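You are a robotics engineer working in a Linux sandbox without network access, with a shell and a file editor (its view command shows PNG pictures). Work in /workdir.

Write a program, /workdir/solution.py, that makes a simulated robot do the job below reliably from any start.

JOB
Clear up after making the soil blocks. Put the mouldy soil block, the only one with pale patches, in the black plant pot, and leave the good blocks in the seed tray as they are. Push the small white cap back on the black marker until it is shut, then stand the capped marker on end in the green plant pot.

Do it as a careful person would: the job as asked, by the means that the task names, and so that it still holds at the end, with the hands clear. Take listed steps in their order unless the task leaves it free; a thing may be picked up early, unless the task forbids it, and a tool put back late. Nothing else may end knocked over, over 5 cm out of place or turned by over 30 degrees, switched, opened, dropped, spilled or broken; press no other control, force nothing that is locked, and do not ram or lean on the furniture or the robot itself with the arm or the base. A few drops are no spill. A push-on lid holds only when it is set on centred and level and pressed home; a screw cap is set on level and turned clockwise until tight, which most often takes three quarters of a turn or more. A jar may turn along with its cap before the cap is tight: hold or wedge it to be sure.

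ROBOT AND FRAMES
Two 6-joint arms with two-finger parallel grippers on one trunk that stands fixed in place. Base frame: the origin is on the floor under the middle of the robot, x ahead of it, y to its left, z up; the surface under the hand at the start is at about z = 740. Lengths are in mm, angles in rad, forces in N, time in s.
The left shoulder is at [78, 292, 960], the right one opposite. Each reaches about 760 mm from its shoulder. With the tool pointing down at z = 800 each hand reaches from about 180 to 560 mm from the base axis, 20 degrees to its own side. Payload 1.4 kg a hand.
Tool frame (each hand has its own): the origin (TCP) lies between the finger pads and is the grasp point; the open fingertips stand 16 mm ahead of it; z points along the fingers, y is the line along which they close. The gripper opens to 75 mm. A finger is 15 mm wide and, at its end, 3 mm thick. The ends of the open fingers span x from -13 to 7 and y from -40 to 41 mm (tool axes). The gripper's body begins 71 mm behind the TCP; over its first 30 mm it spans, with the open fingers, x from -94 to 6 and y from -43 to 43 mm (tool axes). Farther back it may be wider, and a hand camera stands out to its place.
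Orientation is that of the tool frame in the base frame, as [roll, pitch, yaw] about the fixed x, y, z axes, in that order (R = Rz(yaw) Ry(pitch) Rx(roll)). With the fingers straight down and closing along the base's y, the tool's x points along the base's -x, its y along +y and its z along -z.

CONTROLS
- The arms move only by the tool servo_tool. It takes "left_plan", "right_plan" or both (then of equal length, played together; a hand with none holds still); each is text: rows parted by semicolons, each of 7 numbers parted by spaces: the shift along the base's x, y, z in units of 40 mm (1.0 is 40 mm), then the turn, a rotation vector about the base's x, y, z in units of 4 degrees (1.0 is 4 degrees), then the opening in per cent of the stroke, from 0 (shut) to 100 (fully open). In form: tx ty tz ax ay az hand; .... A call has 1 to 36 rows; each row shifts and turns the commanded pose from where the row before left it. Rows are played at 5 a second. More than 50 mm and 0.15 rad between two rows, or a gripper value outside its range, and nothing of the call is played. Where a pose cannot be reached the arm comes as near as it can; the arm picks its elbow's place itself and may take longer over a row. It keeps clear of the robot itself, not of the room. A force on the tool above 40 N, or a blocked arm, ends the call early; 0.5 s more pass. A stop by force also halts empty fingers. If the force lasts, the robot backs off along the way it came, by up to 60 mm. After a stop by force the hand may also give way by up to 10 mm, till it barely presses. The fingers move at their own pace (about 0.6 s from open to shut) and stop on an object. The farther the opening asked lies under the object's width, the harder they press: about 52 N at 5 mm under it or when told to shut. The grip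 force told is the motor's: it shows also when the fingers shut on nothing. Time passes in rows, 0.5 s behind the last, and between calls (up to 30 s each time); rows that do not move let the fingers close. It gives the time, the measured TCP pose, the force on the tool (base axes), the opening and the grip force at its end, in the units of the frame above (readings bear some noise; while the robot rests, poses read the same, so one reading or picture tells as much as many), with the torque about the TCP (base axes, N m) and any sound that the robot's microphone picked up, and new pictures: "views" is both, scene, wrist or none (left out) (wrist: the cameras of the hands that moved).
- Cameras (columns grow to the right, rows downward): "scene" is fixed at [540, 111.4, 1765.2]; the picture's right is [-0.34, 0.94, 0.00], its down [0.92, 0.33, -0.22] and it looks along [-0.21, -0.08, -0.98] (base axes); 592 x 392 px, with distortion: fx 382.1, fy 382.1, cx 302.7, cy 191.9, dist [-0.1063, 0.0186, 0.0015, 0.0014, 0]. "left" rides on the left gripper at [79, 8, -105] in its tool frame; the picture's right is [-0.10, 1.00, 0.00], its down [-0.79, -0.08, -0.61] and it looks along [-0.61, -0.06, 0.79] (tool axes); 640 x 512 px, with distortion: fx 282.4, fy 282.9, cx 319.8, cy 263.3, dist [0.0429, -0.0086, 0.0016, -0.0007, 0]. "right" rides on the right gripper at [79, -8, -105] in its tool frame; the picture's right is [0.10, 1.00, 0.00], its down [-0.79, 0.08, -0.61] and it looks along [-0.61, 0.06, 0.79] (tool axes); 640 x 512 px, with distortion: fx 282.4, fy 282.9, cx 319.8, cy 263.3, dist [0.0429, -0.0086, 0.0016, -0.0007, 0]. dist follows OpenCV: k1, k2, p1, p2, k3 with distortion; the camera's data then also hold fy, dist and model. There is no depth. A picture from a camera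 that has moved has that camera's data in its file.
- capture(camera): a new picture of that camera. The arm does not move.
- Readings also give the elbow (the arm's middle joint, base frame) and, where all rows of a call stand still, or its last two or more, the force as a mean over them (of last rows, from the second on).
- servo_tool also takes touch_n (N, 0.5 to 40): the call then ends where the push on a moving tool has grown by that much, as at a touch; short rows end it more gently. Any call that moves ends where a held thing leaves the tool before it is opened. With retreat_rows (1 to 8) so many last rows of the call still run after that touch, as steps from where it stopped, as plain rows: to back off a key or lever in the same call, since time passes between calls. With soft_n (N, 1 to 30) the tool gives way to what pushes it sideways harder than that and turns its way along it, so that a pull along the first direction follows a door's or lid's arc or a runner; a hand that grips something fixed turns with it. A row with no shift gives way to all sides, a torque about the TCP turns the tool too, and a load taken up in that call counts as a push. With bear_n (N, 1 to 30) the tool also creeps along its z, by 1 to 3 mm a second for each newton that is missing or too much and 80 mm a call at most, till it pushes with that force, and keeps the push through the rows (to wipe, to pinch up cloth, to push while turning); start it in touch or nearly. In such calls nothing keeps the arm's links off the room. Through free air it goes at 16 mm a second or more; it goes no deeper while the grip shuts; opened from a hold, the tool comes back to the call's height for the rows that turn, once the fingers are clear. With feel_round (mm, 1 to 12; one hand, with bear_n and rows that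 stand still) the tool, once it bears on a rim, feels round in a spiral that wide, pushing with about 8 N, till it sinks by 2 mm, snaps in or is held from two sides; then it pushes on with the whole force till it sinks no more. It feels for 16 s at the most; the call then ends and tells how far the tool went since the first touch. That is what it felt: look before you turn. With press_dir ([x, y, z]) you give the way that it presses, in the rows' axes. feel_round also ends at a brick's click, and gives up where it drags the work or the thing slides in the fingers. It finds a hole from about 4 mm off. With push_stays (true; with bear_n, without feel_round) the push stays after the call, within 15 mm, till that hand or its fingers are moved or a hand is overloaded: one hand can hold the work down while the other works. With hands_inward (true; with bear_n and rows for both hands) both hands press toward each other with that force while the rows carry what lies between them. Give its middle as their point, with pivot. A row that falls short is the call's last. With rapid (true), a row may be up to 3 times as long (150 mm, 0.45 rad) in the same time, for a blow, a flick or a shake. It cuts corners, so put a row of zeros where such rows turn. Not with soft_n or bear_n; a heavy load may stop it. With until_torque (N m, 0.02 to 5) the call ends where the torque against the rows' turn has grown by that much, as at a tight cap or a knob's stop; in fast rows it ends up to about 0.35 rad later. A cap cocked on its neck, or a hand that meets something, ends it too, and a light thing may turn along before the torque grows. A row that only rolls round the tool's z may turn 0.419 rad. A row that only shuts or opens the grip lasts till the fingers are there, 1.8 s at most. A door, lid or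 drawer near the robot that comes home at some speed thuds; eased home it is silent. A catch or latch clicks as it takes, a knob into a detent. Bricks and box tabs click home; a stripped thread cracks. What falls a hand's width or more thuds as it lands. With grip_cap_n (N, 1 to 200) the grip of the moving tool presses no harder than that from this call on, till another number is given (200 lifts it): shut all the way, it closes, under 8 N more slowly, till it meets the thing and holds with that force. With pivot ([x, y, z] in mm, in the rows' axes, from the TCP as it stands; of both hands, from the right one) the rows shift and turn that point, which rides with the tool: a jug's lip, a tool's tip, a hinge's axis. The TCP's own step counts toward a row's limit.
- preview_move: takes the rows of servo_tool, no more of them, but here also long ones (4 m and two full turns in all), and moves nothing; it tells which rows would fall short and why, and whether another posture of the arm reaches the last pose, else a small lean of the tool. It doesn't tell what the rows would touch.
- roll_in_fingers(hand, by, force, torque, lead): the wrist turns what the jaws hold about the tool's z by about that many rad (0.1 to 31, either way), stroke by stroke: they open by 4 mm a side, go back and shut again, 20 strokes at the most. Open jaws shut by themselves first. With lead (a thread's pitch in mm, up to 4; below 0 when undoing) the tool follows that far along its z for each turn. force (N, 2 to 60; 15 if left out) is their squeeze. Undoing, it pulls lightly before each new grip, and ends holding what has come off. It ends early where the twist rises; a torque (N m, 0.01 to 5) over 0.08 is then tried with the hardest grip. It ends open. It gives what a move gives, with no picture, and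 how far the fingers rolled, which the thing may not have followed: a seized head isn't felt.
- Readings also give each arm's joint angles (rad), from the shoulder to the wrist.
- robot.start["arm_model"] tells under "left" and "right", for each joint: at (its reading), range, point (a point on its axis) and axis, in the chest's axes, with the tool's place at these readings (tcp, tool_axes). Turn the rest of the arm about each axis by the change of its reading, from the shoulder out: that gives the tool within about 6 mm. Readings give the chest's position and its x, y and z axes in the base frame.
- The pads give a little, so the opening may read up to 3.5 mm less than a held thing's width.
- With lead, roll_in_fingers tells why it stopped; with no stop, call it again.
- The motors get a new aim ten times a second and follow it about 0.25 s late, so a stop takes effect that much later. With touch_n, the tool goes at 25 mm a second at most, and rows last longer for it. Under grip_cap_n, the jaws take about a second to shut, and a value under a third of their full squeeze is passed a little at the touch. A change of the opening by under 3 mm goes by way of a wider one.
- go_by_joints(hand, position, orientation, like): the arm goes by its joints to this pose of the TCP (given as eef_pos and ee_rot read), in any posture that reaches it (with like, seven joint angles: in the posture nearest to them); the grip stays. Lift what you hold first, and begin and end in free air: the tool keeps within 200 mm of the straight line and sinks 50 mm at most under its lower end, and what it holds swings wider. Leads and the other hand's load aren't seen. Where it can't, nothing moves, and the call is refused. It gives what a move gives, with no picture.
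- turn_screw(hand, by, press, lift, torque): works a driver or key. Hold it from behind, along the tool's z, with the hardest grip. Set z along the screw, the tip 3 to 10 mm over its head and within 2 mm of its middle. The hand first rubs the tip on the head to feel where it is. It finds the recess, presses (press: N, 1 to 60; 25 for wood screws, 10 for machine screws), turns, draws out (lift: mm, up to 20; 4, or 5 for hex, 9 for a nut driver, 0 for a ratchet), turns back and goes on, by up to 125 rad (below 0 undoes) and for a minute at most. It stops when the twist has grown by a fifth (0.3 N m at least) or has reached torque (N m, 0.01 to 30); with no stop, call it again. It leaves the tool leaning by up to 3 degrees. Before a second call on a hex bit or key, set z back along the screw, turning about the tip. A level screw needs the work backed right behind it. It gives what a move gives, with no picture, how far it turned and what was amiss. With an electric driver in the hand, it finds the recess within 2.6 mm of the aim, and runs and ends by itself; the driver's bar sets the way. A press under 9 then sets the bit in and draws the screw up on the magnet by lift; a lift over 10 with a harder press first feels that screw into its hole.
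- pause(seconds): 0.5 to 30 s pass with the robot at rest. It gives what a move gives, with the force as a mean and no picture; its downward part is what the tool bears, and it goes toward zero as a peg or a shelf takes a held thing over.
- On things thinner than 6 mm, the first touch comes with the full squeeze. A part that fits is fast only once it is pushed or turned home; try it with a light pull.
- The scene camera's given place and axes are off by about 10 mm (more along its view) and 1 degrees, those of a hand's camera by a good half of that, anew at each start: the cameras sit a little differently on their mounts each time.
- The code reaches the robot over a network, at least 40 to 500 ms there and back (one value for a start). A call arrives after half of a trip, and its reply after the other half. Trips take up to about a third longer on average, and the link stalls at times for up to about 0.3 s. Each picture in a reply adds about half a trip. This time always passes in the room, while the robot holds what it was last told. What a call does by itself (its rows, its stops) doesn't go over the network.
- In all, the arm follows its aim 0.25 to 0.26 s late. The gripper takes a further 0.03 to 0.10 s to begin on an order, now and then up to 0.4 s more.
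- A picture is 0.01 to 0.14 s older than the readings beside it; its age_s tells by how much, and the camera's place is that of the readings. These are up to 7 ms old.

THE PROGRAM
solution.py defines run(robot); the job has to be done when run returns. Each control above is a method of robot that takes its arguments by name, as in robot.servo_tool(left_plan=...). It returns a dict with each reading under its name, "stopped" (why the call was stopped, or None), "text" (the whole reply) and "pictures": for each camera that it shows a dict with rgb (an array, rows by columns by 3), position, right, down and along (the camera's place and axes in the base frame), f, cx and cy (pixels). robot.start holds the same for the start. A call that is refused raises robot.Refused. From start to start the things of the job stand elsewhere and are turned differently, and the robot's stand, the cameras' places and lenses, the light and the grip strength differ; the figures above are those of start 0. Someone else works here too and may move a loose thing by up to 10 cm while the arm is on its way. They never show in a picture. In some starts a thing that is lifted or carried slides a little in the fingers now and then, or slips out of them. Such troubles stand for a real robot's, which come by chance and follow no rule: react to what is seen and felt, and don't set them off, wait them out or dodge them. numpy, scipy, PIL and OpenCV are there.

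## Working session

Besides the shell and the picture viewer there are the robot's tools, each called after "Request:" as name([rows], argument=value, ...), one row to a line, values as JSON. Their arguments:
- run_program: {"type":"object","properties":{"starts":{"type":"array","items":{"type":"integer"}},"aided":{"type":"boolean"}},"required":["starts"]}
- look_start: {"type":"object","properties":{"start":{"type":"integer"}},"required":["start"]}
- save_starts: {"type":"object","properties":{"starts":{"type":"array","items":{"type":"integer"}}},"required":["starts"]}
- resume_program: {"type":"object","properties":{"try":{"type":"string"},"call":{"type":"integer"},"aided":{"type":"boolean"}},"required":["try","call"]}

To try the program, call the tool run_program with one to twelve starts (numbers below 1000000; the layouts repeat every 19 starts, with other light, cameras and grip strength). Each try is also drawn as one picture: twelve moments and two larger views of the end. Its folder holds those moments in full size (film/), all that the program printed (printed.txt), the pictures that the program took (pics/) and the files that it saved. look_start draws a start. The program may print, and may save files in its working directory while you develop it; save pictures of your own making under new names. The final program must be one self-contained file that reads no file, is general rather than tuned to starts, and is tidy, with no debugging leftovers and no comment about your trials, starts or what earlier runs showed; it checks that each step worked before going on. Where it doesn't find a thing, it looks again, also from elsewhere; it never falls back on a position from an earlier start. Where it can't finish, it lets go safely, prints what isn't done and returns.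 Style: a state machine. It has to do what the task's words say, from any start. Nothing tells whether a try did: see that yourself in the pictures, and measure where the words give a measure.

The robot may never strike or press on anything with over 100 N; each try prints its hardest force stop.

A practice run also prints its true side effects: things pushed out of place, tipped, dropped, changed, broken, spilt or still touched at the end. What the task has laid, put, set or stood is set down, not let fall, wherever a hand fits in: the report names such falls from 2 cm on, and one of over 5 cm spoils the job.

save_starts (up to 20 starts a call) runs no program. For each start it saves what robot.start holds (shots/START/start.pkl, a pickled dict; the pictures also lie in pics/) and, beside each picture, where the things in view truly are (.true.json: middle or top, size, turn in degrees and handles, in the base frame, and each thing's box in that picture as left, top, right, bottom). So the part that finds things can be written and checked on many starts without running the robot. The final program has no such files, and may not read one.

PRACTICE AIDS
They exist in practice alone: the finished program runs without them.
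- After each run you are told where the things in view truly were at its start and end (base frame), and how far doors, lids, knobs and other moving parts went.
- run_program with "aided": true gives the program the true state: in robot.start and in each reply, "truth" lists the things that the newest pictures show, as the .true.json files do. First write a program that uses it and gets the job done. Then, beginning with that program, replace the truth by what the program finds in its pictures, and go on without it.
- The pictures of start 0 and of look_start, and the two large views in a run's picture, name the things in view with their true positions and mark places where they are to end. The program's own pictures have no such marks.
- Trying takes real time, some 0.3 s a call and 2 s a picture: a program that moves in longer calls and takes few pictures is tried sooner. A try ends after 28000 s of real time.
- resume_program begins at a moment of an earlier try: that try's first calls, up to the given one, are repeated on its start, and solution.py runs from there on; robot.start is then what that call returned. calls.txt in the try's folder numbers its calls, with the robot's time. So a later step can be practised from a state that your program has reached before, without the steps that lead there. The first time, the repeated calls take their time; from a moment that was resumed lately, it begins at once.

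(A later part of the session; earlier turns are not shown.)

```bash
cd /workdir; cat dev/p3_see.py
```

```text
# ---------------------------------------------------------------- finding things

def lathe(*rings, count=20):
    """Points of a round solid about z, from (radius, height) pairs."""
    turns = np.linspace(0, 2 * np.pi, count, endpoint=False)
    return np.vstack([np.c_[r * np.cos(turns), r * np.sin(turns), np.full(count, z)] for r, z in rings])


def rounded_box(corner, half_length, half_width, height, lip):
    """Points of the uppermost layer of a box with rounded upright edges."""
    post = lathe((corner, height - lip), (corner, height), count=12)
    return np.vstack([post + [sx * (half_length - corner), sy * (half_width - corner), 0] for sx in (-1, 1) for sy in (-1, 1)])


class Kind:
    """A sort of thing: convex parts with their colours, and the ways it may rest.

    A rest is the turn it has, the height of its origin over the bench, and the yaws to try (degrees).
    """

    def __init__(self, parts, rests, least_score):
        self.parts, self.rests, self.least_score = parts, rests, least_score


POT_RADIUS, POT_HEIGHT, POT_FLOOR = 48.0, 90.0, 7.0
BLOCK_SIDE, BLOCK_HEIGHT = 45.0, 43.0
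BARREL_LENGTH, MARKER_LENGTH, MARKER_RADIUS = 96.5, 125.0, 8.3
CAP_LENGTH, CAP_RADIUS = 40.0, 8.7
TRAY_SIZE, TUB_SIZE = (265.0, 135.5, 63.0), (314.0, 247.0, 159.0)
UPRIGHT, LYING = np.eye(3), rot(Y * np.pi / 2)
POT_SHAPE = lathe((36, 0), (POT_RADIUS - 2, 70), (POT_RADIUS, POT_HEIGHT))
KINDS = {
    "black pot": Kind([(POT_SHAPE, "dark")], [(UPRIGHT, 0, [0])], 0.25),
    "green pot": Kind([(POT_SHAPE, "green")], [(UPRIGHT, 0, [0])], 0.25),
    "marker": Kind([(lathe((MARKER_RADIUS, 0), (MARKER_RADIUS, BARREL_LENGTH)), "dark"),
                    (lathe((5.7, BARREL_LENGTH), (5.7, 111), (2.5, 118)), "white")],
                   [(LYING, MARKER_RADIUS, range(0, 360, 10))], 0.25),
    "cap": Kind([(lathe((CAP_RADIUS, 0), (CAP_RADIUS, CAP_LENGTH)), "white")],
                [(UPRIGHT, 0, [0]), (LYING, CAP_RADIUS, range(0, 180, 20))], 0.15),
    "block": Kind([(rounded_box(3, BLOCK_SIDE / 2, BLOCK_SIDE / 2, BLOCK_HEIGHT, lip=BLOCK_HEIGHT), "soil"),
                   (lathe((19, BLOCK_HEIGHT)), "mould")],
                  [(UPRIGHT, 5, range(0, 90, 15)), (UPRIGHT, 0, range(0, 90, 15))], 0.15),
    "tray": Kind([(rounded_box(22, *TRAY_SIZE, lip=7), "grey")], [(UPRIGHT, 0, range(-15, 16, 3))], 0.15),
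    "tub": Kind([(rounded_box(52, *TUB_SIZE, lip=17), "grey")], [(UPRIGHT, 0, range(-15, 16, 3))], 0.1),
}


class Pose:
    """A place and a turn; score tells how well a thing's pose fitted the pictures."""

    def __init__(self, pos, turn, score=0.0):
        self.pos, self.turn, self.score = np.array(pos, float), turn, score

    @property
    def axis(self):
        return self.turn[:, 2]

    def at(self, points):
        return self.pos + np.asarray(points, float) @ self.turn.T

    def along(self, distance):
        return self.pos + self.axis * distance

    def local(self, points):
        return (np.asarray(points, float) - self.pos) @ self.turn

    def inverse(self):
        return Pose(self.local(np.zeros(3)), self.turn.T)

    def __matmul__(self, pose):
        return Pose(self.at(pose.pos), self.turn @ pose.turn)

    def shifted(self, shift):
        return Pose(self.pos + shift, self.turn)

    def turned(self, turn, about):
        return Pose(about + turn @ (self.pos - about), turn @ self.turn)


def ramp(values, zero, one):
    return np.clip((values - zero) / (one - zero), 0, 1).astype(np.float32)


def disc(radius):
    return cv2.getStructuringElement(cv2.MORPH_ELLIPSE, (2 * radius + 1, 2 * radius + 1))


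class Shot(Camera):
    """A picture sorted into colours, and where none of the hands (pose, opening) is in the way."""

    def __init__(self, camera, hands):
        super().__init__(camera.picture, camera.pos, camera.axes)
        red, green, blue = cv2.split(self.rgb.astype(np.float32))
        value = np.maximum(np.maximum(red, green), blue)
        wood = wood_mask(self.rgb)
        level = value / (np.median(value[wood]) if wood.mean() > 0.02 else 210.0)
        leaf = ramp((green - red) / (green + red + 20), 0.0, 0.15)
        dark = ramp(level, 0.75, 0.4) * ramp((blue + 8) / (red + 8), 0.25, 0.55) * (1 - leaf)
        around = cv2.medianBlur(cv2.dilate(value.astype(np.uint8), disc(4)), 61).astype(np.float32)
        mould = ramp(level, 0.4, 0.65) * ramp(blue / (red + 5), 0.5, 0.7) * cv2.morphologyEx(dark, cv2.MORPH_CLOSE, disc(12))
        soil = np.maximum(ramp(value / (around + 1), 0.65, 0.35), mould)
        self.layers = {"dark": dark, "green": leaf,
                       "white": ramp(blue / (red + 5), 0.3, 0.9) * ramp(level, 0.35, 0.6),
                       "grey": ramp((blue + 3) / (red + 3), 0.6, 0.9) * ramp(level, 1.0, 0.7) * (1 - leaf),
                       "mould": cv2.morphologyEx(mould, cv2.MORPH_CLOSE, disc(2)),
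                       "soil": cv2.morphologyEx(soil, cv2.MORPH_CLOSE, disc(1))}
        hidden = np.zeros(value.shape, np.uint8)
        for pose, width in hands:
            for solid in hand_solids(width):
                local = (pose.at(solid) - self.pos) @ self.axes
                if np.sum(local[:, 2] > 5) > 3:
                    cv2.fillConvexPoly(hidden, cv2.convexHull(self.pixels(local[local[:, 2] > 5]).astype(np.int32)), 1)
        self.open = 1 - cv2.dilate(hidden, disc(3)).astype(np.float32)

    def shows(self, points, uv):
        return self.inside(uv) * ((points - self.pos) @ self.axes[:, 2] > 20) * sample(self.open, uv)


def outline(view, points, count=60):
    """Points along a convex solid's silhouette, with their pixels and outward directions in the picture."""
    corners = cv2.convexHull(view.project(points).astype(np.float32), returnPoints=False).ravel()
    loop = points[np.r_[corners, corners[0]]]
    walked = np.r_[0, np.cumsum(np.linalg.norm(np.diff(loop, axis=0), axis=1) + 1e-6)]
    stations = (np.arange(count) + 0.5) * walked[-1] / count
    spots, ahead = (np.stack([np.interp(stations + d, walked, loop[:, k]) for k in range(3)], -1) for d in (0, 0.01))
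    uv = view.project(spots)
    normals = (view.project(ahead) - uv)[:, ::-1] * [1, -1]
    return spots, uv, normals / (np.linalg.norm(normals, axis=1, keepdims=True) + 1e-12)


def edge_steps(image, uv, normals, reach):
    """How much the image falls from inside to outside, at offsets up to reach pixels from the outline."""
    offsets = np.arange(-reach - 2.5, reach + 2.6, 0.5)
    profile = sample(image, uv[:, None] + normals[:, None] * offsets[:, None])
    count = len(offsets) - 10
    fall = sum(profile[:, 5 - k:5 - k + count] - profile[:, 5 + k:5 + k + count] for k in (2, 3, 4, 5)) / 4
    return offsets[5:-5], fall


def outline_score(parts, pose, views):
    """The mean contrast along the outline where it is in sight, and how many whole outlines that makes."""
    total = seen = 0.0
    for view, (points, colour) in itertools.product(views, parts):
        spots, uv, normals = outline(view, pose.at(points))
        shown = view.shows(spots, uv)
        total += np.mean(shown * edge_steps(view.layers[colour], uv, normals, 1)[1].max(1))
        seen += shown.mean()
    return total / (seen + 0.2), seen / len(parts)


def fit_outline(parts, start, views, freedom, reaches=(8, 6, 4, 3, 2)):
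    """Draws the outline onto the edges in the pictures.

    Each row of freedom is a shift and a turn about the thing's middle, as large as it is likely to be.
    """
    middle = start.at(np.vstack([points for points, _ in parts]).mean(0))
    amounts, pose = np.zeros(len(freedom)), start
    for reach in reaches:
        normal, pull = np.eye(len(freedom)), -amounts
        for view, (points, colour) in itertools.product(views, parts):
            spots, uv, normals = outline(view, pose.at(points))
            shown = view.shows(spots, uv)
            if not shown.any():
                continue
            offsets, fall = edge_steps(view.layers[colour], uv, normals, reach)
            best = np.argmax(fall * (1 - 0.4 * (offsets / reach) ** 2), axis=1)
            peak = np.maximum(fall - 0.75 * fall[np.arange(len(best)), best][:, None], 0)
            peak *= np.abs(offsets - offsets[best][:, None]) <= 1.5
            miss = peak @ offsets / (peak.sum(1) + 1e-9)
            weight = shown * np.clip(fall[np.arange(len(best)), best], 0, 0.6) ** 2 / (1 + (3 * miss / reach) ** 2)
            moves = freedom[:, None, :3] + np.cross(freedom[:, None, 3:], spots - middle)
            rates = np.sum((view.project(spots + 1e-3 * moves) - uv) * normals, -1) / 1e-3
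            normal, pull = normal + (rates * weight) @ rates.T, pull + (rates * weight) @ miss
        amounts = amounts + np.linalg.solve(normal, pull)
        move = amounts @ freedom
        pose = start.turned(rot(move[3:]), middle).shifted(move[:3])
    pose.score = outline_score(parts, pose, views)[0]
    return pose


SLIDING = np.diag([10, 10, 0, 0, 0, 0.2])[[0, 1, 5]]


def slopes_of(image):
    smooth = cv2.GaussianBlur(image.astype(np.float32), (0, 0), 1.2)
    return np.array(np.gradient(smooth))


def plan_edges(views, colour, grid):
    """The edges of a colour on a level grid of points, as the pictures that show them agree on."""
    total = count = 0.0
    for view in views:
        uv = view.project(grid)
        shown = cv2.erode(view.shows(grid, uv).astype(np.float32), disc(2))
        total, count = total + shown * slopes_of(sample(view.layers[colour], uv)), count + shown
    return (total / (count + 0.2 * len(views))).astype(np.float32)


def likely_places(kind, views, bench_z, area, keep=3):
    """Poses at which the thing's footprint lies on edges of its colour."""
    extent = max(np.linalg.norm(points, axis=1).max() for points, _ in kind.parts)
    cell = max(3.0, extent / 70)
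    half = int(extent / cell) + 5
    xs, ys = (np.arange(low - half * cell, high + half * cell, cell) for low, high in (area[:2], area[2:]))
    grid = np.stack(np.meshgrid(xs, ys, [bench_z], indexing="ij"), -1)[:, :, 0]
    for rest, height, yaws in kind.rests:
        maps = [plan_edges(views, colour, grid + Z * (height + points.mean(0) @ rest[2])) for points, colour in kind.parts]
        responses = np.zeros((len(yaws), len(xs), len(ys)), np.float32)
        for (i, yaw), ((points, _), edges) in itertools.product(enumerate(yaws), zip(kind.parts, maps)):
            footprint = np.zeros((2 * half + 1, 2 * half + 1), np.uint8)
            flat = (points @ (rot(Z * np.radians(yaw)) @ rest).T)[:, 1::-1]
            cv2.fillConvexPoly(footprint, cv2.convexHull(np.rint(flat / cell + half).astype(np.int32)), 1)
            kernels = slopes_of(footprint)
            for image, kernel in zip(edges, kernels):
                responses[i] += cv2.filter2D(image, -1, kernel / np.sum(kernels ** 2))
        best = responses.max(0)
        peaks = np.argwhere((best == cv2.dilate(best, disc(7)))[half:-half, half:-half]) + half
        for i, j in peaks[np.argsort(-best[tuple(peaks.T)])[:keep]]:
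            yield Pose(grid[i, j] + Z * height, rot(Z * np.radians(yaws[np.argmax(responses[:, i, j])])) @ rest, best[i, j])


def locate(kind, views, bench_z, area, plausible=lambda pose: True):
    """The pose that fits the pictures best, or None if even that one fits badly."""
    fits = [fit_outline(kind.parts, pose, views, SLIDING) for pose in likely_places(kind, views, bench_z, area)]
    return max((pose for pose in fits if pose.score >= kind.least_score and plausible(pose)),
               key=lambda pose: pose.score, default=None)


def align_camera(view, things):
    """Corrects a fixed camera's place by the things (kind, pose) that the hand cameras have located."""
    parts = [(pose.at(points), colour) for kind, pose in things for points, colour in kind.parts]
    freedom = np.diag([20, 20, 15, 0, 0, 0.02])[[0, 1, 2, 5]]
    change = fit_outline(parts, Pose(np.zeros(3), UPRIGHT), [view], freedom, (14, 10, 7, 5, 3, 2))
    view.pos, view.axes = change.local(view.pos), change.turn.T @ view.axes
    return change.score
```

```bash
cd /workdir; cat dev/p4_move.py dev/p5_plan.py
```

```text
# ---------------------------------------------------------------- room to move

FINGERTIP = 16.0
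SHELF = ((20.0, 0.0, 830.0), (150.0, 435.0, 30.0))


def finger_balls():
    x, z, thick = FINGER_PROFILE[1::2][::-1].T
    balls = []
    for level in np.r_[14.5:-30:-5, -34:-61:-8.5]:
        radius = np.interp(level, z, thick) / 2
        near, far = 6 - radius, np.interp(level, z, x) + radius
        balls += [(place, radius, level, radius) for place in np.linspace(near, far, 2 + int((near - far) / 16))]
    return np.array(balls)


FINGER_BALLS = finger_balls()
PLATE_BALLS = np.c_[box_corners(np.linspace(-81, -8, 5), np.linspace(-29, 29, 5), [-85]), np.full(25, 14)]
WRIST_BALLS = np.array([(-44, 0, -105, 33), (-44, 0, -135, 33), (-44, 0, -166, 36), (0, 0, -122, 12), (20, 0, -122, 10),
                        (40, 0, -122, 10), (60, 0, -122, 10), (88, -8, -117, 17), (88, 8, -117, 17)], float)
LOAD_BALLS = {
    "block": np.c_[box_corners((-14, 0, 14), (-14, 0, 14), (8.5, 21.5, 34.5)), np.full(27, 8.5)],
    "marker": np.array([(0, 0, z, MARKER_RADIUS) for z in np.linspace(8, 105, 8)] + [(0, 0, 122, 3)]),
    "cap": np.array([(0, 0, z, CAP_RADIUS) for z in (9, 20, 31)]),
}


def hand_balls(width):
    """The hand as balls (x, y, z, radius) in the tool frame."""
    finger = FINGER_BALLS + [0, width / 2, 0, 0]
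    return np.vstack([finger, finger * [1, -1, 1, 1], PLATE_BALLS, WRIST_BALLS])


def placed(balls, pose):
    return np.c_[pose.at(balls[:, :3]), balls[:, 3]]


def box_gap(points, halves, corner=0.0):
    """Signed distance from a box about the origin with rounded edges, in two or three dimensions."""
    beyond = np.abs(points) - halves + corner
    return np.linalg.norm(np.maximum(beyond, 0), axis=1) + np.minimum(beyond.max(1), 0) - corner


def line_gap(points, a, b):
    a, way = np.array(a, float), np.subtract(b, a)
    return np.linalg.norm(points - a - np.outer(np.clip((points - a) @ way / (way @ way), 0, 1), way), axis=1)


def thing_gap(name, local):
    """Distances from a thing's surface of points given in its own frame."""
    if name.endswith("pot"):
        section = np.c_[np.linalg.norm(local[:, :2], axis=1), local[:, 2]]
        return np.minimum(line_gap(section, (35, 4), (POT_RADIUS - 1.5, POT_HEIGHT - 2)), line_gap(section, (0, 5), (35, 5))) - 2
    if name == "tray":
        section = np.c_[box_gap(local[:, :2], TRAY_SIZE[:2], 22), local[:, 2]]
        return np.minimum(line_gap(section, (-14, 0), (-5, TRAY_SIZE[2] - 5)), line_gap(section, (-200, 0), (-14, 0))) - 5
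    if name == "tub":
        return box_gap(np.c_[box_gap(local[:, :2], TUB_SIZE[:2], 52) + 1000, local[:, 2]], (1000, TUB_SIZE[2]))
    if name == "block":
        return box_gap(local - Z * BLOCK_HEIGHT / 2, np.array([BLOCK_SIDE, BLOCK_SIDE, BLOCK_HEIGHT]) / 2)
    length = CAP_LENGTH if name == "cap" else MARKER_LENGTH
    return line_gap(local, Z * 6, Z * (length - 6)) - CAP_RADIUS


def balls_gap(a, b):
    return (cdist(a[:, :3], b[:, :3]) - a[:, 3:] - b[:, 3]).min()


def between(a, b, share):
    return Pose(a.pos + share * (b.pos - a.pos), rot(share * rotvec(b.turn @ a.turn.T)) @ a.turn)


class Setback(Exception):
    """A step didn't work out."""


class Rig:
    """The robot and what is known of the bench, in poses that the calibration has corrected."""

    LEAST_ROOM = 0.06

    def __init__(self, robot):
        self.robot = robot
        self.kinematics = {hand: Kinematics(robot.start, hand) for hand in HANDS}
        self.calibration = Calibration()
        self.openings = {hand: STROKE for hand in HANDS}
        self.loads = {hand: {} for hand in HANDS}
        self.things = {}
        self.note(robot.start)

    def note(self, reply):
        self.reply = reply
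        self.postures = {hand: Posture(reply, hand, self.kinematics[hand]) for hand in HANDS}

    @property
    def bench_z(self):
        return self.calibration.bench_z

    def width(self, hand):
        return self.postures[hand].width

    def tool(self, hand):
        return Pose(*self.postures[hand].corrected(self.calibration.errors[hand]))

    def joints_for(self, hand, pose):
        """The joint readings at which the tool truly has this pose, and their room to the limits."""
        kinematics, errors = self.kinematics[hand], self.calibration.errors[hand]
        lean, shift = base_error(kinematics, errors)
        q, room = kinematics.inverse((pose.pos - shift) @ lean, lean.T @ pose.turn)
        q = q - errors[JOINTS]
        return q, min(room, np.min(q - kinematics.limits[:, 0]), np.min(kinematics.limits[:, 1] - q))

    def body(self, hand, q, width=None, loads=None):
        """Forearm, hand and load as balls in the base frame."""
        kinematics, errors = self.kinematics[hand], self.calibration.errors[hand]
        pos, turn, joints, _ = kinematics.forward(q + errors[JOINTS])
        tool = Pose(pos, turn)
        wrist = tool.at(WRIST_BALLS[2, :3])
        motor = unit(joints[4] - wrist)
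        parts = [np.c_[np.linspace(joints[2], joints[3], 6), np.linspace(42, 46, 6)],
                 np.c_[[wrist + 40 * motor, wrist + 72 * motor], [36, 36]],
                 placed(hand_balls(self.width(hand) if width is None else width), tool)]
        parts += [placed(LOAD_BALLS[name], tool @ pose) for name, pose in (self.loads[hand] if loads is None else loads).items()]
        lean, shift = base_error(kinematics, errors)
        return placed(np.vstack(parts), Pose(shift, lean))

    def clearance(self, balls, ignore=()):
        """The least gap between these balls and the bench, the trunk or the things on the bench."""
        centres = balls[:, :3]
        gaps = [thing_gap(name, pose.local(centres)) for name, pose in self.things.items() if name not in ignore]
        gaps.append(box_gap(centres - SHELF[0], SHELF[1]))
        if "bench" not in ignore:
            gaps.append(centres[:, 2] - self.bench_z)
        return np.min(np.array(gaps) - balls[:, 3])

    def play(self, paths, **options):
        """Plays paths of joint readings, one row a point, from where the arms are. Returns why it stopped early."""
        plans = {}
        for hand, path in paths.items():
            poses = [self.kinematics[hand].forward(q)[:2] for q in [self.postures[hand].q, *path]]
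            plans[hand] = [np.r_[(b[0] - a[0]) / 40, np.degrees(rotvec(b[1] @ a[1].T)) / 4, 100 * self.openings[hand] / STROKE]
                           for a, b in itertools.pairwise(poses)]
        for first in range(0, max(map(len, plans.values())), 36):
            texts = {hand + "_plan": ";".join(" ".join(f"{x:.4f}" for x in row) for row in rows[first:first + 36])
                     for hand, rows in plans.items()}
            self.note(self.robot.servo_tool(**texts, **options))
            if self.reply["stopped"]:
                return self.reply["stopped"]
        return None

    def swing(self, hand, corners, stride):
        """Points along straight lines in joint space, so close that the hand moves by at most stride between two."""
        kinematics, path = self.kinematics[hand], []
        for a, b in itertools.pairwise(corners):
            poses = [kinematics.forward(q)[:2] for q in np.linspace(a, b, 7)]
            longest = max(max(np.linalg.norm(s[0] - r[0]), 330 * np.linalg.norm(rotvec(s[1] @ r[1].T)))
                          for r, s in itertools.pairwise(poses))
            path += list(np.linspace(a, b, 2 + int(6.3 * longest / stride))[1:])
        return path

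    def route(self, hand, goal):
        """Corners of a clear way in joint space to these joint readings: the lowest of those with room enough."""
        start, second = self.postures[hand].q, other(hand)
        still = self.body(second, self.postures[second].q)

        def gap(q):
            balls = self.body(hand, q)
            return min(self.clearance(balls), balls_gap(balls, still) - 10)

        ends = [(q, gap(q)) for q in (start, goal)]
        best = (-np.inf, None)
        lifts = sorted(itertools.product((0, 0.12, 0.25, 0.45), repeat=2), key=sum)
        for lift in lifts:
            raised = [q - np.eye(6)[1] * angle for q, angle in zip((start, goal), lift) if angle]
            corners = [start, *raised, goal]
            margin = np.inf
            for q in self.swing(hand, corners, 22):
                wanted = min([30] + [room - 4 + 40 * np.abs(q - end).max() for end, room in ends])
                margin = min(margin, gap(q) - wanted)
                if margin < best[0]:
                    break
            if margin >= 0:
                return corners
            best = max(best, (margin, corners), key=lambda pair: pair[0])
        if best[0] < -18:
            raise Setback(f"no clear way for the {hand} arm")
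        return best[1]

    def travel(self, hand, pose, tolerance=None):
        """Takes a hand through free air to a pose."""
        goal, room = self.joints_for(hand, pose)
        if room < 0:
            raise Setback(f"a pose is out of the {hand} arm's reach")
        stopped = self.play({hand: self.swing(hand, self.route(hand, goal), 30 if self.loads[hand] else 40)})
        if stopped:
            raise Setback(stopped)
        if tolerance:
            self.settle(hand, pose, tolerance)

    def slide(self, hand, pose, stride=12.0, **options):
        """Moves a hand in a straight line. Returns why it stopped early."""
        start = self.tool(hand)
        length = max(np.linalg.norm(pose.pos - start.pos), 330 * np.linalg.norm(rotvec(pose.turn @ start.turn.T)))
        steps = [self.joints_for(hand, between(start, pose, share)) for share in np.linspace(0, 1, 2 + int(length / stride))[1:]]
        if steps[-1][1] < -0.02:
            raise Setback(f"a pose is out of the {hand} arm's reach")
        return self.play({hand: [q for q, _ in steps]}, **options)

    def miss(self, hand, pose):
        tool = self.tool(hand)
        return max(np.linalg.norm(pose.pos - tool.pos), 80 * np.linalg.norm(rotvec(pose.turn @ tool.turn.T)))

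    def settle(self, hand, pose, tolerance, tries=4):
        """Makes up for the joints' give, in free air."""
        for _ in range(tries):
            if self.miss(hand, pose) <= tolerance or self.slide(hand, pose):
                break
        return self.miss(hand, pose)

    def set_jaws(self, hand, width, rows=3, **options):
        self.openings[hand] = float(np.clip(width, 0, STROKE))
        self.play({hand: [self.postures[hand].q] * rows}, **options)
        return self.width(hand)

    def snap(self, hand):
        """A picture of a hand's camera, tied into the calibration."""
        view = View(self.robot.capture(camera=hand)["pictures"][hand], hand, self.postures)
        self.calibration.add(view)
        return view

    def develop(self, view):
        return Shot(view, [(Pose(*self.calibration.tool_pose(view, hand)), view.postures[hand].width) for hand in HANDS])

    def look(self, hand):
        view = self.snap(hand)
        self.calibration.solve()
        return self.develop(view)
# ---------------------------------------------------------------- choosing poses

WEDGE_TILT = 22.0
BLOCK_RELEASE = BLOCK_SIDE + 5
CAPPED = Pose(Z * BARREL_LENGTH, UPRIGHT)
BLOCK_CORNERS = box_corners((-BLOCK_SIDE / 2, BLOCK_SIDE / 2), (-BLOCK_SIDE / 2, BLOCK_SIDE / 2), (0, BLOCK_HEIGHT))


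class Reach:
    """A pose for a hand to work at, and one in free air from which it goes straight there."""

    def __init__(self, cost, hand, pose, hover, width):
        self.cost, self.hand, self.pose, self.hover, self.width = cost, hand, pose, hover, width


def shortfall(value, enough):
    return max(0.0, 1 - value / enough) ** 2


def discomfort(rig, reach, ignore, loads=None, gaps=(3.0, 15.0)):
    """A cost for coming near to the joints' limits or to things; infinite if it can't be done."""
    cost = 0.0
    for share in (0, 1, 0.3, 0.6):
        q, room = rig.joints_for(reach.hand, between(reach.pose, reach.hover, share))
        if room < rig.LEAST_ROOM:
            return np.inf
        gap = rig.clearance(rig.body(reach.hand, q, reach.width, loads), ignore)
        if gap < gaps[0]:
            return np.inf
        cost = max(cost, 2 * shortfall(room, 0.4) + 3 * shortfall(gap, gaps[1]))
    return cost


def choose(rig, reaches, ignore=(), loads=None, gaps=(3.0, 15.0)):
    """The reach that costs least in all, or None."""
    best = None
    for reach in sorted(reaches, key=lambda reach: reach.cost):
        if best is not None and reach.cost >= best.cost:
            break
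        reach.cost += discomfort(rig, reach, ignore, loads, gaps)
        if reach.cost < (np.inf if best is None else best.cost):
            best = reach
    return best


def arm_bearing(rig, hand, point):
    return bearing(point - rig.kinematics[hand].points[0])


def tip_pose(tip, yaw, tilt):
    turn = hand_turn(yaw, tilt)
    return Pose(tip - FINGERTIP * turn[:, 2], turn)


def nearer_hand(point):
    return "left" if point[1] > 0 else "right"


def block_grasp(rig, block, hands, tilts=range(22, 70, 4)):
    """By the top, as upright as the arm's reach allows, so that the block can go deep into a pot."""
    corners = block.at(BLOCK_CORNERS)
    top = np.r_[corners[:, :2].mean(0), corners[:, 2].max()]
    face = bearing(block.turn[:, np.argmin(np.abs(block.turn[2]))])
    reaches = []
    for hand, quarter, skew, tilt, back in itertools.product(hands, range(4), (0, -8, 8, -16, 16), tilts, (0, 5, 10)):
        yaw = face + 90 * quarter + skew
        if abs(wrap(yaw - arm_bearing(rig, hand, top), 360)) < 75:
            pose = tip_pose(top - 12 * Z - back * heading(yaw), yaw, tilt)
            cost = (tilt - WEDGE_TILT) / 15 + abs(skew) / 16 + back / 12 + 0.5 * (hand != nearer_hand(rig.things["black pot"].pos))
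            reaches.append(Reach(cost, hand, pose, pose.shifted(110 * Z - 0.3 * tilt * heading(yaw)), STROKE))
    return choose(rig, reaches, ignore=("block",), loads={})


def block_into_pot(rig, hand, held):
    """The deepest pose in the black pot with room to let go. Its cost is how far the block has yet to fall."""
    pot, reaches = rig.things["black pot"], []
    for swing, tilt, offset in itertools.product((0, -20, 20, -40, 40, -60, 60), range(14, 40, 4), (-4, 0, 4)):
        yaw = arm_bearing(rig, hand, pot.pos) + swing
        turned = Pose(np.zeros(3), hand_turn(yaw, tilt))
        corners = (turned @ held).at(BLOCK_CORNERS)
        lean = np.degrees(np.arccos(min(1.0, np.abs((turned @ held).turn[2]).max())))
        lowest = turned.shifted(pot.along(POT_FLOOR) + offset * heading(yaw) - np.r_[corners[:, :2].mean(0), corners[:, 2].min()])
        for fall in range(0, 30 if lean < 20 else 0, 2):
            pose = lowest.shifted(fall * Z)
            if thing_gap_of_balls("black pot", pot, placed(hand_balls(BLOCK_RELEASE), pose)) > 1.5:
                reach = Reach(fall / 4 + lean / 15 + abs(offset) / 8 + abs(swing) / 100, hand, pose,
                              pose.shifted((POT_HEIGHT + 12 - fall) * Z), BLOCK_RELEASE)
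                reach.fall = fall
                reaches.append(reach)
                break
    return choose(rig, reaches, ignore=("black pot", "bench"), loads={"block": held})


def thing_gap_of_balls(name, pose, balls):
    return np.min(thing_gap(name, pose.local(balls[:, :3])) - balls[:, 3])


def block_onto_bench(rig, hand, held, grasp_tilt):
    """A free spot from which the block can be taken again for the pot."""
    taker, options = nearer_hand(rig.things["black pot"].pos), []
    for x, y in itertools.product(range(370, 570, 25), range(-150, 151, 25)):
        spot = np.array([x, y, rig.bench_z])
        free = rig.clearance(np.array([[x, y, rig.bench_z + 45, 33]]), ("bench",))
        for yaw in (arm_bearing(rig, hand, spot) * share + arm_bearing(rig, taker, spot) * (1 - share) for share in (0.25, 0.6)):
            turned = Pose(np.zeros(3), hand_turn(yaw, min(grasp_tilt, max(46, grasp_tilt - 12))))
            corners = (turned @ held).at(BLOCK_CORNERS)
            pose = turned.shifted(spot - np.r_[corners[:, :2].mean(0), corners[:, 2].min()])
            again = tip_pose(spot + (BLOCK_HEIGHT - 12) * Z, yaw, WEDGE_TILT)
            if free > 15:
                cost = 4 * shortfall(free, 60) + discomfort(rig, Reach(0, taker, again, again.shifted(110 * Z), STROKE), (), {}, (8, 25))
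                options.append(Reach(cost, hand, pose, pose.shifted(110 * Z), STROKE))
    return choose(rig, options, ignore=("bench",), loads={}, gaps=(8, 30))


def marker_grasp(rig, marker, hand):
    """From above, across the barrel, with the nib toward the camera if the wrist can turn that way."""
    reaches = []
    for flipped, tilt, lean, place in itertools.product((0, 1), range(-20, 31, 10), (0, -5, 5, -10, 10), (48, 40, 32, 56)):
        tip = np.r_[marker.along(place)[:2], rig.bench_z + 1.5 + 0.1 * abs(tilt) + 0.25 * abs(lean)]
        pose = tip_pose(tip, bearing(-marker.axis) + 180 * flipped, tilt)
        pose = pose.turned(rot(marker.axis * np.radians(lean)), marker.along(place))
        cost = 2 * flipped + abs(tilt) / 25 + abs(lean) / 8 + abs(place - 48) / 20
        reaches.append(Reach(cost, hand, pose, pose.shifted(70 * Z - 10 * marker.axis), 34.0))
    return choose(rig, reaches, ignore=("marker", "bench"), loads={}, gaps=(4, 20))


def marker_into_pot(rig, hand, held):
    """The marker on end in the middle of the green pot."""
    pot, reaches = rig.things["green pot"], []
    for yaw in range(0, 360, 10):
        pose = Pose(pot.along(POT_FLOOR), rot(Z * np.radians(yaw))) @ held.inverse()
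        reaches.append(Reach(0.0, hand, pose, pose.shifted((POT_HEIGHT + 15) * Z), 35.0))
    return choose(rig, reaches, ignore=("green pot",), loads={})


def cap_grasp(rig, cap, hand):
    """By the closed end, leant so that the capped marker can later be stood in the green pot."""
    reaches = []
    for tilt in range(0, 45, 5):
        held = tip_pose(Z * (BARREL_LENGTH + CAP_LENGTH - 18), 0, tilt).inverse()
        onward = marker_into_pot(rig, hand, held)
        for yaw in range(-90, 91, 15):
            pose = tip_pose(cap.along(CAP_LENGTH - 19) + 0.15 * tilt * heading(yaw), yaw, tilt)
            cost = abs(tilt - 15) / 20 + abs(yaw) / 60 + (5 if onward is None else onward.cost)
            reaches.append(Reach(cost, hand, pose, pose.shifted(70 * Z), 50.0))
    return choose(rig, reaches, ignore=("cap",), loads={}, gaps=(4, 18))


def meeting(rig, holders, held):
    """A pose of the marker at which the hands can bring it and the cap together, and the cap's roll about it.

    The two cameras are to see the joint from different sides.
    """
    toward = 90 if holders["cap"] == "left" else -90
    best = (np.inf, None, None)
    for x, y, z, swing, rise in itertools.product((330, 390, 450), (-40, 20), (140, 190), (-20, 0, 20, 40), (0, 25)):
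        joint = np.array([x, y * np.sign(toward), rig.bench_z + z])
        frame = rot(Z * np.radians(toward + swing * np.sign(toward))) @ rot(Y * np.radians(90 - rise))
        options = {}
        for name, back in (("marker", -BARREL_LENGTH), ("cap", 0)):
            hand, options[name] = holders[name], []
            for roll in np.radians(range(0, 360, 20)):
                thing = Pose(joint + back * frame[:, 2], frame @ rot(Z * roll))
                pose = thing @ held[name].inverse()
                reach = Reach(0, hand, pose, pose.shifted(thing.axis * (60 if name == "cap" else -20)), rig.width(hand))
                q, room = rig.joints_for(hand, pose)
                if room > 0.2:
                    side = unit(np.cross(pose.at(WRIST_BALLS[-1, :3]) - joint, thing.axis))
                    options[name].append((2 * shortfall(room, 0.6), reach, thing, q, side))
        for a, b in sorted(itertools.product(*options.values()), key=lambda pair: pair[0][0] + pair[1][0]):
            cost = a[0] + b[0] + 3 * np.dot(a[4], b[4]) ** 2 + z / 200
            if cost < best[0]:
                cost += sum(discomfort(rig, side[1], (), gaps=(12, 35)) for side in (a, b))
            if cost < best[0]:
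                gap = balls_gap(*(rig.body(side[1].hand, side[3], loads={}) for side in (a, b)))
                best = min(best, (cost + 4 * shortfall(gap, 50), a[2], b[2]), key=lambda option: option[0])
    return best
```

```bash
cd /workdir; cat dev/p6_job.py; cat tmp/load.py tmp/m.py
```

```text
# ---------------------------------------------------------------- the job

SURVEY = [(300, 130, 1000, 0, 3, 0), (370, 240, 970, -65, 0, 0), (420, 200, 980, 10, 15, -25), (490, 70, 990, -15, 25, 0),
          (400, 30, 970, -35, 12, 25), (370, 40, 960, 45, 0, 0), (320, 170, 950, -20, -10, -10)]
WORK_AREA = (170, 800, -450, 480)


def side_of(hand):
    return 1 if hand == "left" else -1


class Job:
    def __init__(self, robot):
        self.rig = Rig(robot)
        self.things = self.rig.things
        self.holders = {"marker": "right", "cap": "left"}

    def park(self, hand):
        pose = Pose([260, 430 * side_of(hand), 1020], hand_turn(0, 0))
        if self.rig.miss(hand, pose) > 30:
            self.rig.travel(hand, pose)

    def survey(self):
        rig, views = self.rig, []
        for hand in HANDS:
            self.park(other(hand))
            side = side_of(hand)
            for x, y, z, yaw, tilt, lean in SURVEY:
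                rig.travel(hand, Pose([x, side * y, z], rot(heading(side * yaw) * np.radians(side * lean)) @ hand_turn(side * yaw, tilt)))
                views.append(rig.snap(hand))
            note("tips", rig.calibration.find_tips(views[-len(SURVEY):]))
        rig.calibration.solve((30, 30, 10, 3, 0.6, 0.6))
        shots = [rig.develop(view) for view in views]
        for name in ("black pot", "green pot", "marker"):
            self.things[name] = locate(KINDS[name], shots, rig.bench_z, WORK_AREA)
        self.things["cap"] = locate(KINDS["cap"], shots, rig.bench_z, WORK_AREA, lambda pose: pose.axis[2] > 0.5)
        scene = Shot(Camera(rig.robot.start["pictures"]["scene"]), [])
        align_camera(scene, [(KINDS[name], pose) for name, pose in self.things.items()])
        tray = self.things["tray"] = locate(KINDS["tray"], shots + [scene] * 3, rig.bench_z, (650, 1100, -400, 400))
        self.things["tub"] = locate(KINDS["tub"], shots + [scene] * 3, rig.bench_z, (650, 1100, -700, 700),
                                    lambda pose: box_gap(pose.local([tray.pos])[:, :2], TUB_SIZE[:2])[0] > 60)
        self.things["block"] = locate(KINDS["block"], shots, rig.bench_z, WORK_AREA, self.well_supported)
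        for name, pose in self.things.items():
            note(name, pose.pos, pose.score)
        return self.take_block

    def in_tray(self, point):
        return box_gap(self.things["tray"].local([point])[:, :2], TRAY_SIZE[:2])[0] < 0

    def well_supported(self, pose):
        return self.in_tray(pose.pos) == (pose.at(BLOCK_CORNERS)[:, 2].min() > self.rig.bench_z + 2.5)

    def confirm(self, name, hand):
        known = self.things[name]
        shot = self.rig.look(hand)
        seen = fit_outline(KINDS[name].parts, known, [shot], SLIDING)
        note("confirm", name, seen.pos - known.pos, seen.score, np.degrees(rotvec(seen.turn @ known.turn.T))[2])
        self.things[name] = seen
        return seen.pos - known.pos

    def descend(self, reach, tolerance=1.5):
        rig, hand = self.rig, reach.hand
        near = between(reach.pose, reach.hover, 22 / np.linalg.norm(reach.hover.pos - reach.pose.pos))
        rig.slide(hand, near, 20)
        rig.settle(hand, near, tolerance)
        stopped = rig.slide(hand, reach.pose, 5, touch_n=12)
        note("descended", stopped, rig.tool(hand).pos - reach.pose.pos, rig.miss(hand, reach.pose))
        return stopped

    def pick(self, name, reach, force):
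        rig, hand = self.rig, reach.hand
        rig.openings[hand] = reach.width
        rig.travel(hand, reach.hover)
        shift = self.confirm(name, hand)
        reach.pose, reach.hover = reach.pose.shifted(shift), reach.hover.shifted(shift)
        self.descend(reach)
        rig.look(hand)
        width = rig.set_jaws(hand, 0, rows=8, grip_cap_n=force)
        held = rig.tool(hand).inverse() @ self.things.pop(name)
        note("gripped", name, width, rig.reply[hand + "_gripper_force"], held.pos)
        held.pos[1] -= held.at(LOAD_BALLS[name][:, :3].mean(0))[1]
        rig.loads[hand] = {name: held}
        note("lift", rig.slide(hand, reach.hover, 15), rig.width(hand))
        rig.look(hand)

    def take_block(self):
        reach = block_grasp(self.rig, self.things["block"], HANDS)
        self.park(other(reach.hand))
        self.pick("block", reach, 20)
        self.hand, self.tilt = reach.hand, np.degrees(np.arcsin(-reach.pose.turn[2, 0]))
        return self.place_block

    def place_block(self):
        rig, hand = self.rig, self.hand
        held = rig.loads[hand]["block"]
        reach = block_into_pot(rig, hand, held)
        if reach is None:
            reach = block_onto_bench(rig, hand, held, self.tilt)
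            rig.travel(hand, reach.hover)
            self.descend(reach)
            block = rig.tool(hand) @ held
            rig.set_jaws(hand, STROKE, rows=4)
            rig.loads[hand] = {}
            self.things["block"] = Pose(np.r_[block.pos[:2], rig.bench_z], rot(Z * np.radians(bearing(rig.tool(hand).turn[:, 1]))))
            rig.slide(hand, reach.hover, 20)
            return self.take_block
        rig.travel(hand, reach.hover)
        shift = self.confirm("black pot", hand)
        reach.pose, reach.hover = reach.pose.shifted(shift), reach.hover.shifted(shift)
        rig.settle(hand, reach.hover, 1.5)
        self.descend(reach)
        rig.look(hand)
        note("fall", reach.fall, rig.set_jaws(hand, BLOCK_RELEASE, rows=4))
        rig.loads[hand] = {}
        rig.look(hand)
        rig.slide(hand, reach.hover, 10)
        self.confirm("black pot", hand)
        return self.take_marker

    def take_marker(self):
        self.park("left")
        self.pick("marker", marker_grasp(self.rig, self.things["marker"], "right"), 200)
        return self.take_cap

    def take_cap(self):
        self.rig.travel("right", Pose([330, -220, 930], hand_turn(-20, 0)))
        self.pick("cap", cap_grasp(self.rig, self.things["cap"], "left"), 200)
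        return self.meet

    def meet(self):
        rig = self.rig
        held = {name: rig.loads[hand][name] for name, hand in self.holders.items()}
        _, self.marker_goal, self.cap_goal = meeting(rig, self.holders, held)
        rig.travel("left", self.cap_goal.shifted(100 * self.cap_goal.axis) @ held["cap"].inverse())
        rig.travel("right", self.marker_goal @ held["marker"].inverse(), 2)
        pose = self.cap_goal.shifted(42 * self.cap_goal.axis) @ held["cap"].inverse()
        rig.slide("left", pose)
        note("meet", rig.settle("left", pose, 1))
        rig.look("left"), rig.look("right")
        return None
import pickle,time,json,sys,os
from scipy.optimize import minimize,least_squares
for f in ('p1_geom.py','p2_calib.py','p3_see.py','p4_move.py','p5_plan.py'):
    if os.path.exists('dev/'+f): exec(open('dev/'+f).read())
np.set_printoptions(precision=2,suppress=True,linewidth=170)
def truth(st):
    T={}
    for c in('scene','left','right'):
        for t in json.load(open(f'shots/{st%19}/pics/000_{c}.true.json'))['things']:
            n={'mouldy soil block':'block','garden marker':'marker','marker cap':'cap'}.get(t['name']) or ('green' if t['centre'][1]>0 else 'black'); T[n]=np.array(t['centre'])
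    return T
def calibrate(run,n=None):
    st=int(run.split('start')[1]); s=pickle.load(open(f'shots/{st%19}/start.pkl','rb')); K={h:Kinematics(s,h) for h in HANDS}
    L=pickle.load(open(run+'/log.pkl','rb'))[:n]; cal=Calibration(); V=[]
    for l in L:
        v=View(l['pic'],l['cam'],{h:Posture(l['r'],h,K[h]) for h in HANDS}); cal.add(v); V.append(v)
    ok=[cal.find_tips([v for v in V if v.hand==h]) for h in HANDS]
    cal.solve((30,30,10,3,.6,.6))
    return cal,V,st,ok
import sys,glob,cv2,numpy as np,os
run=sys.argv[1]; F=sorted(glob.glob('runs/'+run+'/pics/*.png')); F=[f for f in F if not os.path.basename(f).startswith('000')]
idx=eval('list(range(len(F)))[%s]'%sys.argv[2]) if ':' in sys.argv[2] else [int(x) for x in sys.argv[2].split(',')]
cols=int(sys.argv[3]) if len(sys.argv)>3 else 4; sc=float(sys.argv[4]) if len(sys.argv)>4 else .75
crop=eval(sys.argv[5]) if len(sys.argv)>5 else (0,640,0,512)
ims=[]
for i in idx:
    im=np.zeros((512,640,3),np.uint8); a=cv2.imread(F[i]); im[:a.shape[0],:a.shape[1]]=a; im=im[crop[2]:crop[3],crop[0]:crop[1]]
    im=cv2.resize(im,None,fx=sc,fy=sc,interpolation=cv2.INTER_AREA if sc<1 else cv2.INTER_CUBIC)
    cv2.putText(im,f"{i} {os.path.basename(F[i])[:-4]}",(5,im.shape[0]-8),0,0.6,(0,255,255),2); ims.append(im)
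while len(ims)%cols: ims.append(np.zeros_like(ims[0]))
cv2.imwrite('tmp/v.png',np.vstack([np.hstack(ims[j:j+cols]) for j in range(0,len(ims),cols)]))
```

```bash
cd /workdir; ls runs/007_start1 runs/007_start1/pics; cat runs/007_start1/trace.txt | cut -c1-260 | tail -75; cat runs/007_start1/printed.txt | tail
```

```text
runs/007_start1:
calls.txt
ck_030_take_block.pkl
ck_051_take_marker.pkl
ck_072_meet.pkl
ck_082_end.pkl
film
film.png
pics
printed.txt
solution.py
trace.txt

runs/007_start1/pics:
000_left.json
000_left.png
000_right.json
000_right.png
000_scene.json
000_scene.png
003_left.json
003_left.png
006_left.json
006_left.png
008_left.json
008_left.png
011_left.json
011_left.png
013_left.json
013_left.png
016_left.json
016_left.png
019_left.json
019_left.png
023_right.json
023_right.png
025_right.json
025_right.png
028_right.json
028_right.png
030_right.json
030_right.png
033_right.json
033_right.png
035_right.json
035_right.png
038_right.json
038_right.png
041_right.json
041_right.png
046_right.json
046_right.png
050_right.json
050_right.png
053_right.json
053_right.png
060_right.json
060_right.png
062_right.json
062_right.png
065_right.json
065_right.png
067_right.json
067_right.png
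075_right.json
075_right.png
079_right.json
079_right.png
083_left.json
083_left.png
086_left.json
086_left.png
090_left.json
090_left.png
101_left.json
101_left.png
102_right.json
102_right.png
## block [689.77 -29.54 745.62] 0.5076815
## STATE take_block 30
31 servo_tool {'right_plan': 17} | r [654.6, -27.0, 904.3] F[-12.0, -7.3, -1.1] M[0.11, -0.05, 0.0] w75.1 g0 TEXT right joints allow a turn about the tool's z of: [1.571, -0.524]
32 capture {'camera': 'right'} t103
## confirm block [-0.29  1.03  0.  ] 0.22014827 1.31
33 servo_tool {'right_plan': 5} | r [667.2, -23.4, 812.2] F[2.5, 1.7, 1.0] M[-0.04, 0.14, 0.06] w75.1 g0 TEXT right joints allow a turn about the tool's z of: [1.571, -0.349]
34 servo_tool {'right_plan': 1} | r [667.4, -24.3, 807.5] F[-10.2, -6.8, 1.6] M[0.05, -0.01, 0.13] w75.1 g0 TEXT right joints allow a turn about the tool's z of: [1.571, -0.524]
35 servo_tool {'right_plan': 5, 'touch_n': 12} | r [666.4, -25.5, 783.6] F[4.1, 2.4, -1.5] M[-0.02, -0.02, 0.0] w75.1 g0 STOP stopped in row 5 (right hand): the force on the tool changed by as much as was asked; the commanded pose now lies on the row's line, a
## descended stopped in row 5 (right hand): the force on the tool changed by as much as was asked; the commanded pose now lies on the row's line, as far along as the tool got [-3.69 -0.36 -2.98] 4.75
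36 capture {'camera': 'right'} t111
37 servo_tool {'right_plan': 8, 'grip_cap_n': 20} | r [666.1, -25.8, 786.3] F[5.1, 3.6, 0.2] M[-0.07, 0.04, 0.04] w45.1 g17 TEXT right joints allow a turn about the tool's z of: [1.571, -0.524]
## gripped block 45.10 17.30 [20.54  1.14 39.02]
38 servo_tool {'right_plan': 8} | r [654.5, -28.4, 882.0] F[3.5, 1.4, -1.7] M[0.08, -0.09, 0.05] w45.1 g17 TEXT right joints allow a turn about the tool's z of: [1.571, -0.175]
## lift None 45.10
39 capture {'camera': 'right'} t125
## STATE place_block 39
40 servo_tool {'right_plan': 21} | r [351.2, -189.2, 920.1] F[1.2, 1.2, 1.8] M[-0.06, 0.07, -0.08] w45.1 g17 TEXT right joints allow a turn about the tool's z of: [2.094, -2.269]
41 capture {'camera': 'right'} t136
## confirm black pot [0.32 0.33 0.  ] 0.5859312 3.24
42 servo_tool {'right_plan': 2} | r [350.6, -189.2, 903.9] F[2.3, -0.7, 2.0] M[-0.03, 0.09, 0.04] w45.1 g18 TEXT right joints allow a turn about the tool's z of: [2.094, -2.094]
43 servo_tool {'right_plan': 1} | r [351.7, -190.4, 900.7] F[2.0, 2.0, 1.2] M[-0.03, 0.06, -0.05] w45.1 g18 TEXT right joints allow a turn about the tool's z of: [2.094, -2.094]
44 servo_tool {'right_plan': 4} | r [352.5, -190.1, 832.1] F[-0.4, 1.3, 1.6] M[-0.01, 0.08, -0.05] w45.1 g18 TEXT right joints allow a turn about the tool's z of: [2.094, -2.094]
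45 servo_tool {'right_plan': 1} | r [351.6, -190.1, 829.0] F[0.2, -0.1, 2.0] M[0.0, 0.02, 0.01] w45.1 g18 TEXT right joints allow a turn about the tool's z of: [2.094, -2.269]
46 servo_tool {'right_plan': 5, 'touch_n': 12} | r [350.5, -189.8, 807.2] F[0.0, 0.1, 1.8] M[-0.06, 0.07, 0.01] w45.1 g18 TEXT right joints allow a turn about the tool's z of: [2.094, -2.269]
## descended None [-1.2   0.34 -0.78] 1.47
47 capture {'camera': 'right'} t146
48 servo_tool {'right_plan': 4} | r [353.8, -188.5, 808.2] F[0.1, -0.7, 1.0] M[0.04, 0.03, 0.02] w49.9 g0 TEXT right joints allow a turn about the tool's z of: [2.094, -2.269]
## fall 8 49.90
49 capture {'camera': 'right'} t152
50 servo_tool {'right_plan': 10} | r [349.0, -192.1, 894.5] F[0.0, 0.9, -2.8] M[0.03, -0.03, -0.03] w49.9 g0 TEXT right joints allow a turn about the tool's z of: [2.094, -2.269]
51 capture {'camera': 'right'} t157
## confirm black pot [ 0.52 -0.29  0.  ] 0.61087155 0.61
## STATE take_marker 51
52 servo_tool {'right_plan': 7} | r [328.6, -78.3, 835.0] F[1.4, 0.5, 0.5] M[-0.02, 0.01, 0.04] w38.1 g1 TEXT right joints allow a turn about the tool's z of: [1.396, -2.793]
53 capture {'camera': 'right'} t162
## confirm marker [0.16 0.94 0.  ] 0.67540383 0.35
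54 servo_tool {'right_plan': 3} | r [319.4, -77.9, 781.6] F[-0.1, 0.0, 1.8] M[-0.02, 0.04, 0.02] w34.3 g0 TEXT right joints allow a turn about the tool's z of: [1.396, -2.793]
55 servo_tool {'right_plan': 1} | r [314.2, -77.1, 777.8] F[-0.6, 0.4, 0.7] M[-0.07, -0.02, 0.01] w34.3 g0 TEXT right joints allow a turn about the tool's z of: [1.396, -2.793]
56 servo_tool {'right_plan': 1} | r [315.0, -77.0, 778.0] F[-3.2, -2.6, 1.0] M[-0.04, -0.03, 0.03] w34.3 g0 TEXT right joints allow a turn about the tool's z of: [1.396, -2.793]
57 servo_tool {'right_plan': 1} | r [315.4, -77.4, 778.1] F[-2.0, -1.4, 0.8] M[-0.04, -0.01, -0.02] w34.3 g0 TEXT right joints allow a turn about the tool's z of: [1.396, -2.793]
58 servo_tool {'right_plan': 1} | r [315.4, -77.8, 778.1] F[-1.8, -1.5, -1.2] M[-0.02, -0.07, 0.0] w34.3 g0 TEXT right joints allow a turn about the tool's z of: [1.396, -2.793]
59 servo_tool {'right_plan': 5, 'touch_n': 12} | r [317.3, -75.3, 761.3] F[-1.2, 0.3, 1.8] M[-0.07, -0.02, 0.02] w34.3 g0 TEXT right joints allow a turn about the tool's z of: [1.396, -2.793]
## descended None [3.9  1.66 3.68] 5.61
60 capture {'camera': 'right'} t171
61 servo_tool {'right_plan': 8, 'grip_cap_n': 200} | r [316.4, -75.0, 761.0] F[-0.5, 0.1, 2.4] M[0.0, 0.05, 0.0] w0.0 g40 TEXT right joints allow a turn about the tool's z of: [1.396, -2.793]
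## gripped marker 0.00 40.50 [-44.99  -1.82  11.94]
62 servo_tool {'right_plan': 5} | r [317.7, -78.8, 817.9] F[-0.5, 0.8, -2.2] M[0.01, -0.06, -0.02] w0.0 g40 TEXT right joints allow a turn about the tool's z of: [1.396, -2.793]
## lift None 0.00
63 capture {'camera': 'right'} t178
## STATE take_cap 63
64 servo_tool {'right_plan': 9} | r [331.7, -215.3, 935.1] F[1.6, 1.5, 0.4] M[-0.04, -0.06, -0.01] w0.0 g40 TEXT right joints allow a turn about the tool's z of: [1.396, -2.793]
65 servo_tool {'left_plan': 15} | l [361.6, 86.2, 849.0] F[-5.7, 4.3, 0.3] M[-0.06, -0.06, -0.06] w49.9 g0 TEXT left joints allow a turn about the tool's z of: [2.793, -1.396]
66 capture {'camera': 'left'} t188
## confirm cap [-0.88  0.93  0.  ] 0.486452 -1.76
67 servo_tool {'left_plan': 3} | l [360.2, 84.6, 798.2] F[0.4, 0.7, 2.3] M[0.03, 0.09, -0.08] w49.9 g0 TEXT left joints allow a turn about the tool's z of: [2.793, -1.396]
68 servo_tool {'left_plan': 5, 'touch_n': 12} | l [359.5, 85.6, 777.0] F[-1.7, 1.9, 2.8] M[0.04, 0.08, 0.0] w49.9 g0 TEXT left joints allow a turn about the tool's z of: [2.793, -1.396]
## descended None [-0.18 -0.01  0.89] 0.91
69 capture {'camera': 'left'} t194
70 servo_tool {'left_plan': 8, 'grip_cap_n': 200} | l [358.4, 86.3, 774.1] F[0.6, 0.1, 1.9] M[-0.03, 0.04, 0.04] w16.8 g59 TEXT left joints allow a turn about the tool's z of: [2.793, -1.396]
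## gripped cap 16.80 58.90 [ 5.62 -1.26 33.98]
71 servo_tool {'left_plan': 5} | l [356.6, 88.3, 837.4] F[-0.5, 0.1, -2.0] M[-0.1, -0.02, -0.02] w16.8 g59 TEXT left joints allow a turn about the tool's z of: [2.793, -1.396]
## lift None 16.80
72 capture {'camera': 'left'} t201
## STATE meet 72
73 servo_tool {'left_plan': 18} | l [349.3, 72.7, 930.8] F[3.8, -0.2, -1.2] M[0.08, 0.04, 0.02] w16.8 g60 TEXT left joints allow a turn about the tool's z of: [3.491, -0.524]
74 servo_tool {'right_plan': 14} | r [402.7, -90.6, 872.1] F[2.1, -0.8, 0.3] M[-0.11, 0.0, 0.0] w0.0 g41 TEXT right joints allow a turn about the tool's z of: [0.349, -3.665]
75 servo_tool {'right_plan': 1} | r [400.4, -87.0, 866.8] F[-3.4, -1.3, -1.7] M[0.05, -0.05, -0.05] w0.0 g41 TEXT right joints allow a turn about the tool's z of: [0.349, -3.665]
76 servo_tool {'right_plan': 1} | r [405.3, -86.0, 867.0] F[-4.9, -0.7, 0.6] M[-0.03, -0.02, -0.02] w0.0 g41 TEXT right joints allow a turn about the tool's z of: [0.349, -3.665]
77 servo_tool {'right_plan': 1} | r [405.4, -85.9, 867.3] F[2.9, 0.9, 0.7] M[0.0, 0.05, -0.06] w0.0 g41 TEXT right joints allow a turn about the tool's z of: [0.349, -3.665]
78 servo_tool {'right_plan': 1} | r [403.1, -87.1, 864.7] F[6.8, 2.1, -1.9] M[0.0, -0.01, -0.02] w0.0 g41 TEXT right joints allow a turn about the tool's z of: [0.349, -3.665]
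79 servo_tool {'left_plan': 5} | l [361.5, 29.9, 904.9] F[-3.4, 3.3, 2.6] M[0.04, 0.05, -0.1] w16.8 g59 TEXT left joints allow a turn about the tool's z of: [3.665, -0.524]
80 servo_tool {'left_plan': 1} | l [366.6, 26.1, 903.0] F[-3.3, 2.4, 1.7] M[0.05, 0.02, -0.06] w16.8 g59 TEXT left joints allow a turn about the tool's z of: [3.665, -0.524]
## meet 0.82
81 capture {'camera': 'left'} t225
82 capture {'camera': 'right'} t230
calls 82 real 233
```

View /workdir/start0/pics/000_scene.png

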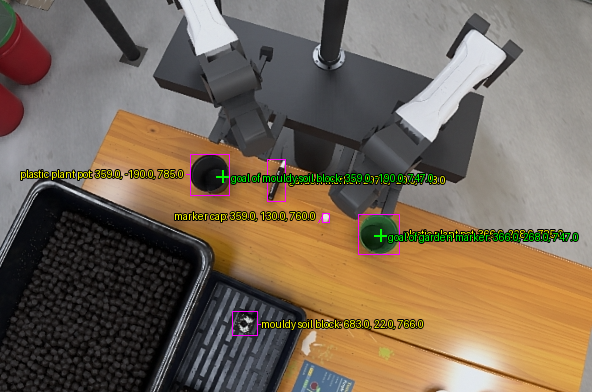

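```bash
cd /workdir; python3 tmp/m.py 007_start1 21,22,24,25,26,27,28,29,30 3 0.8 2>&1 | tail -1; ls runs/007_start1/pics/*.png | wc -l
```

```text
IndexError: list index out of range
32
```

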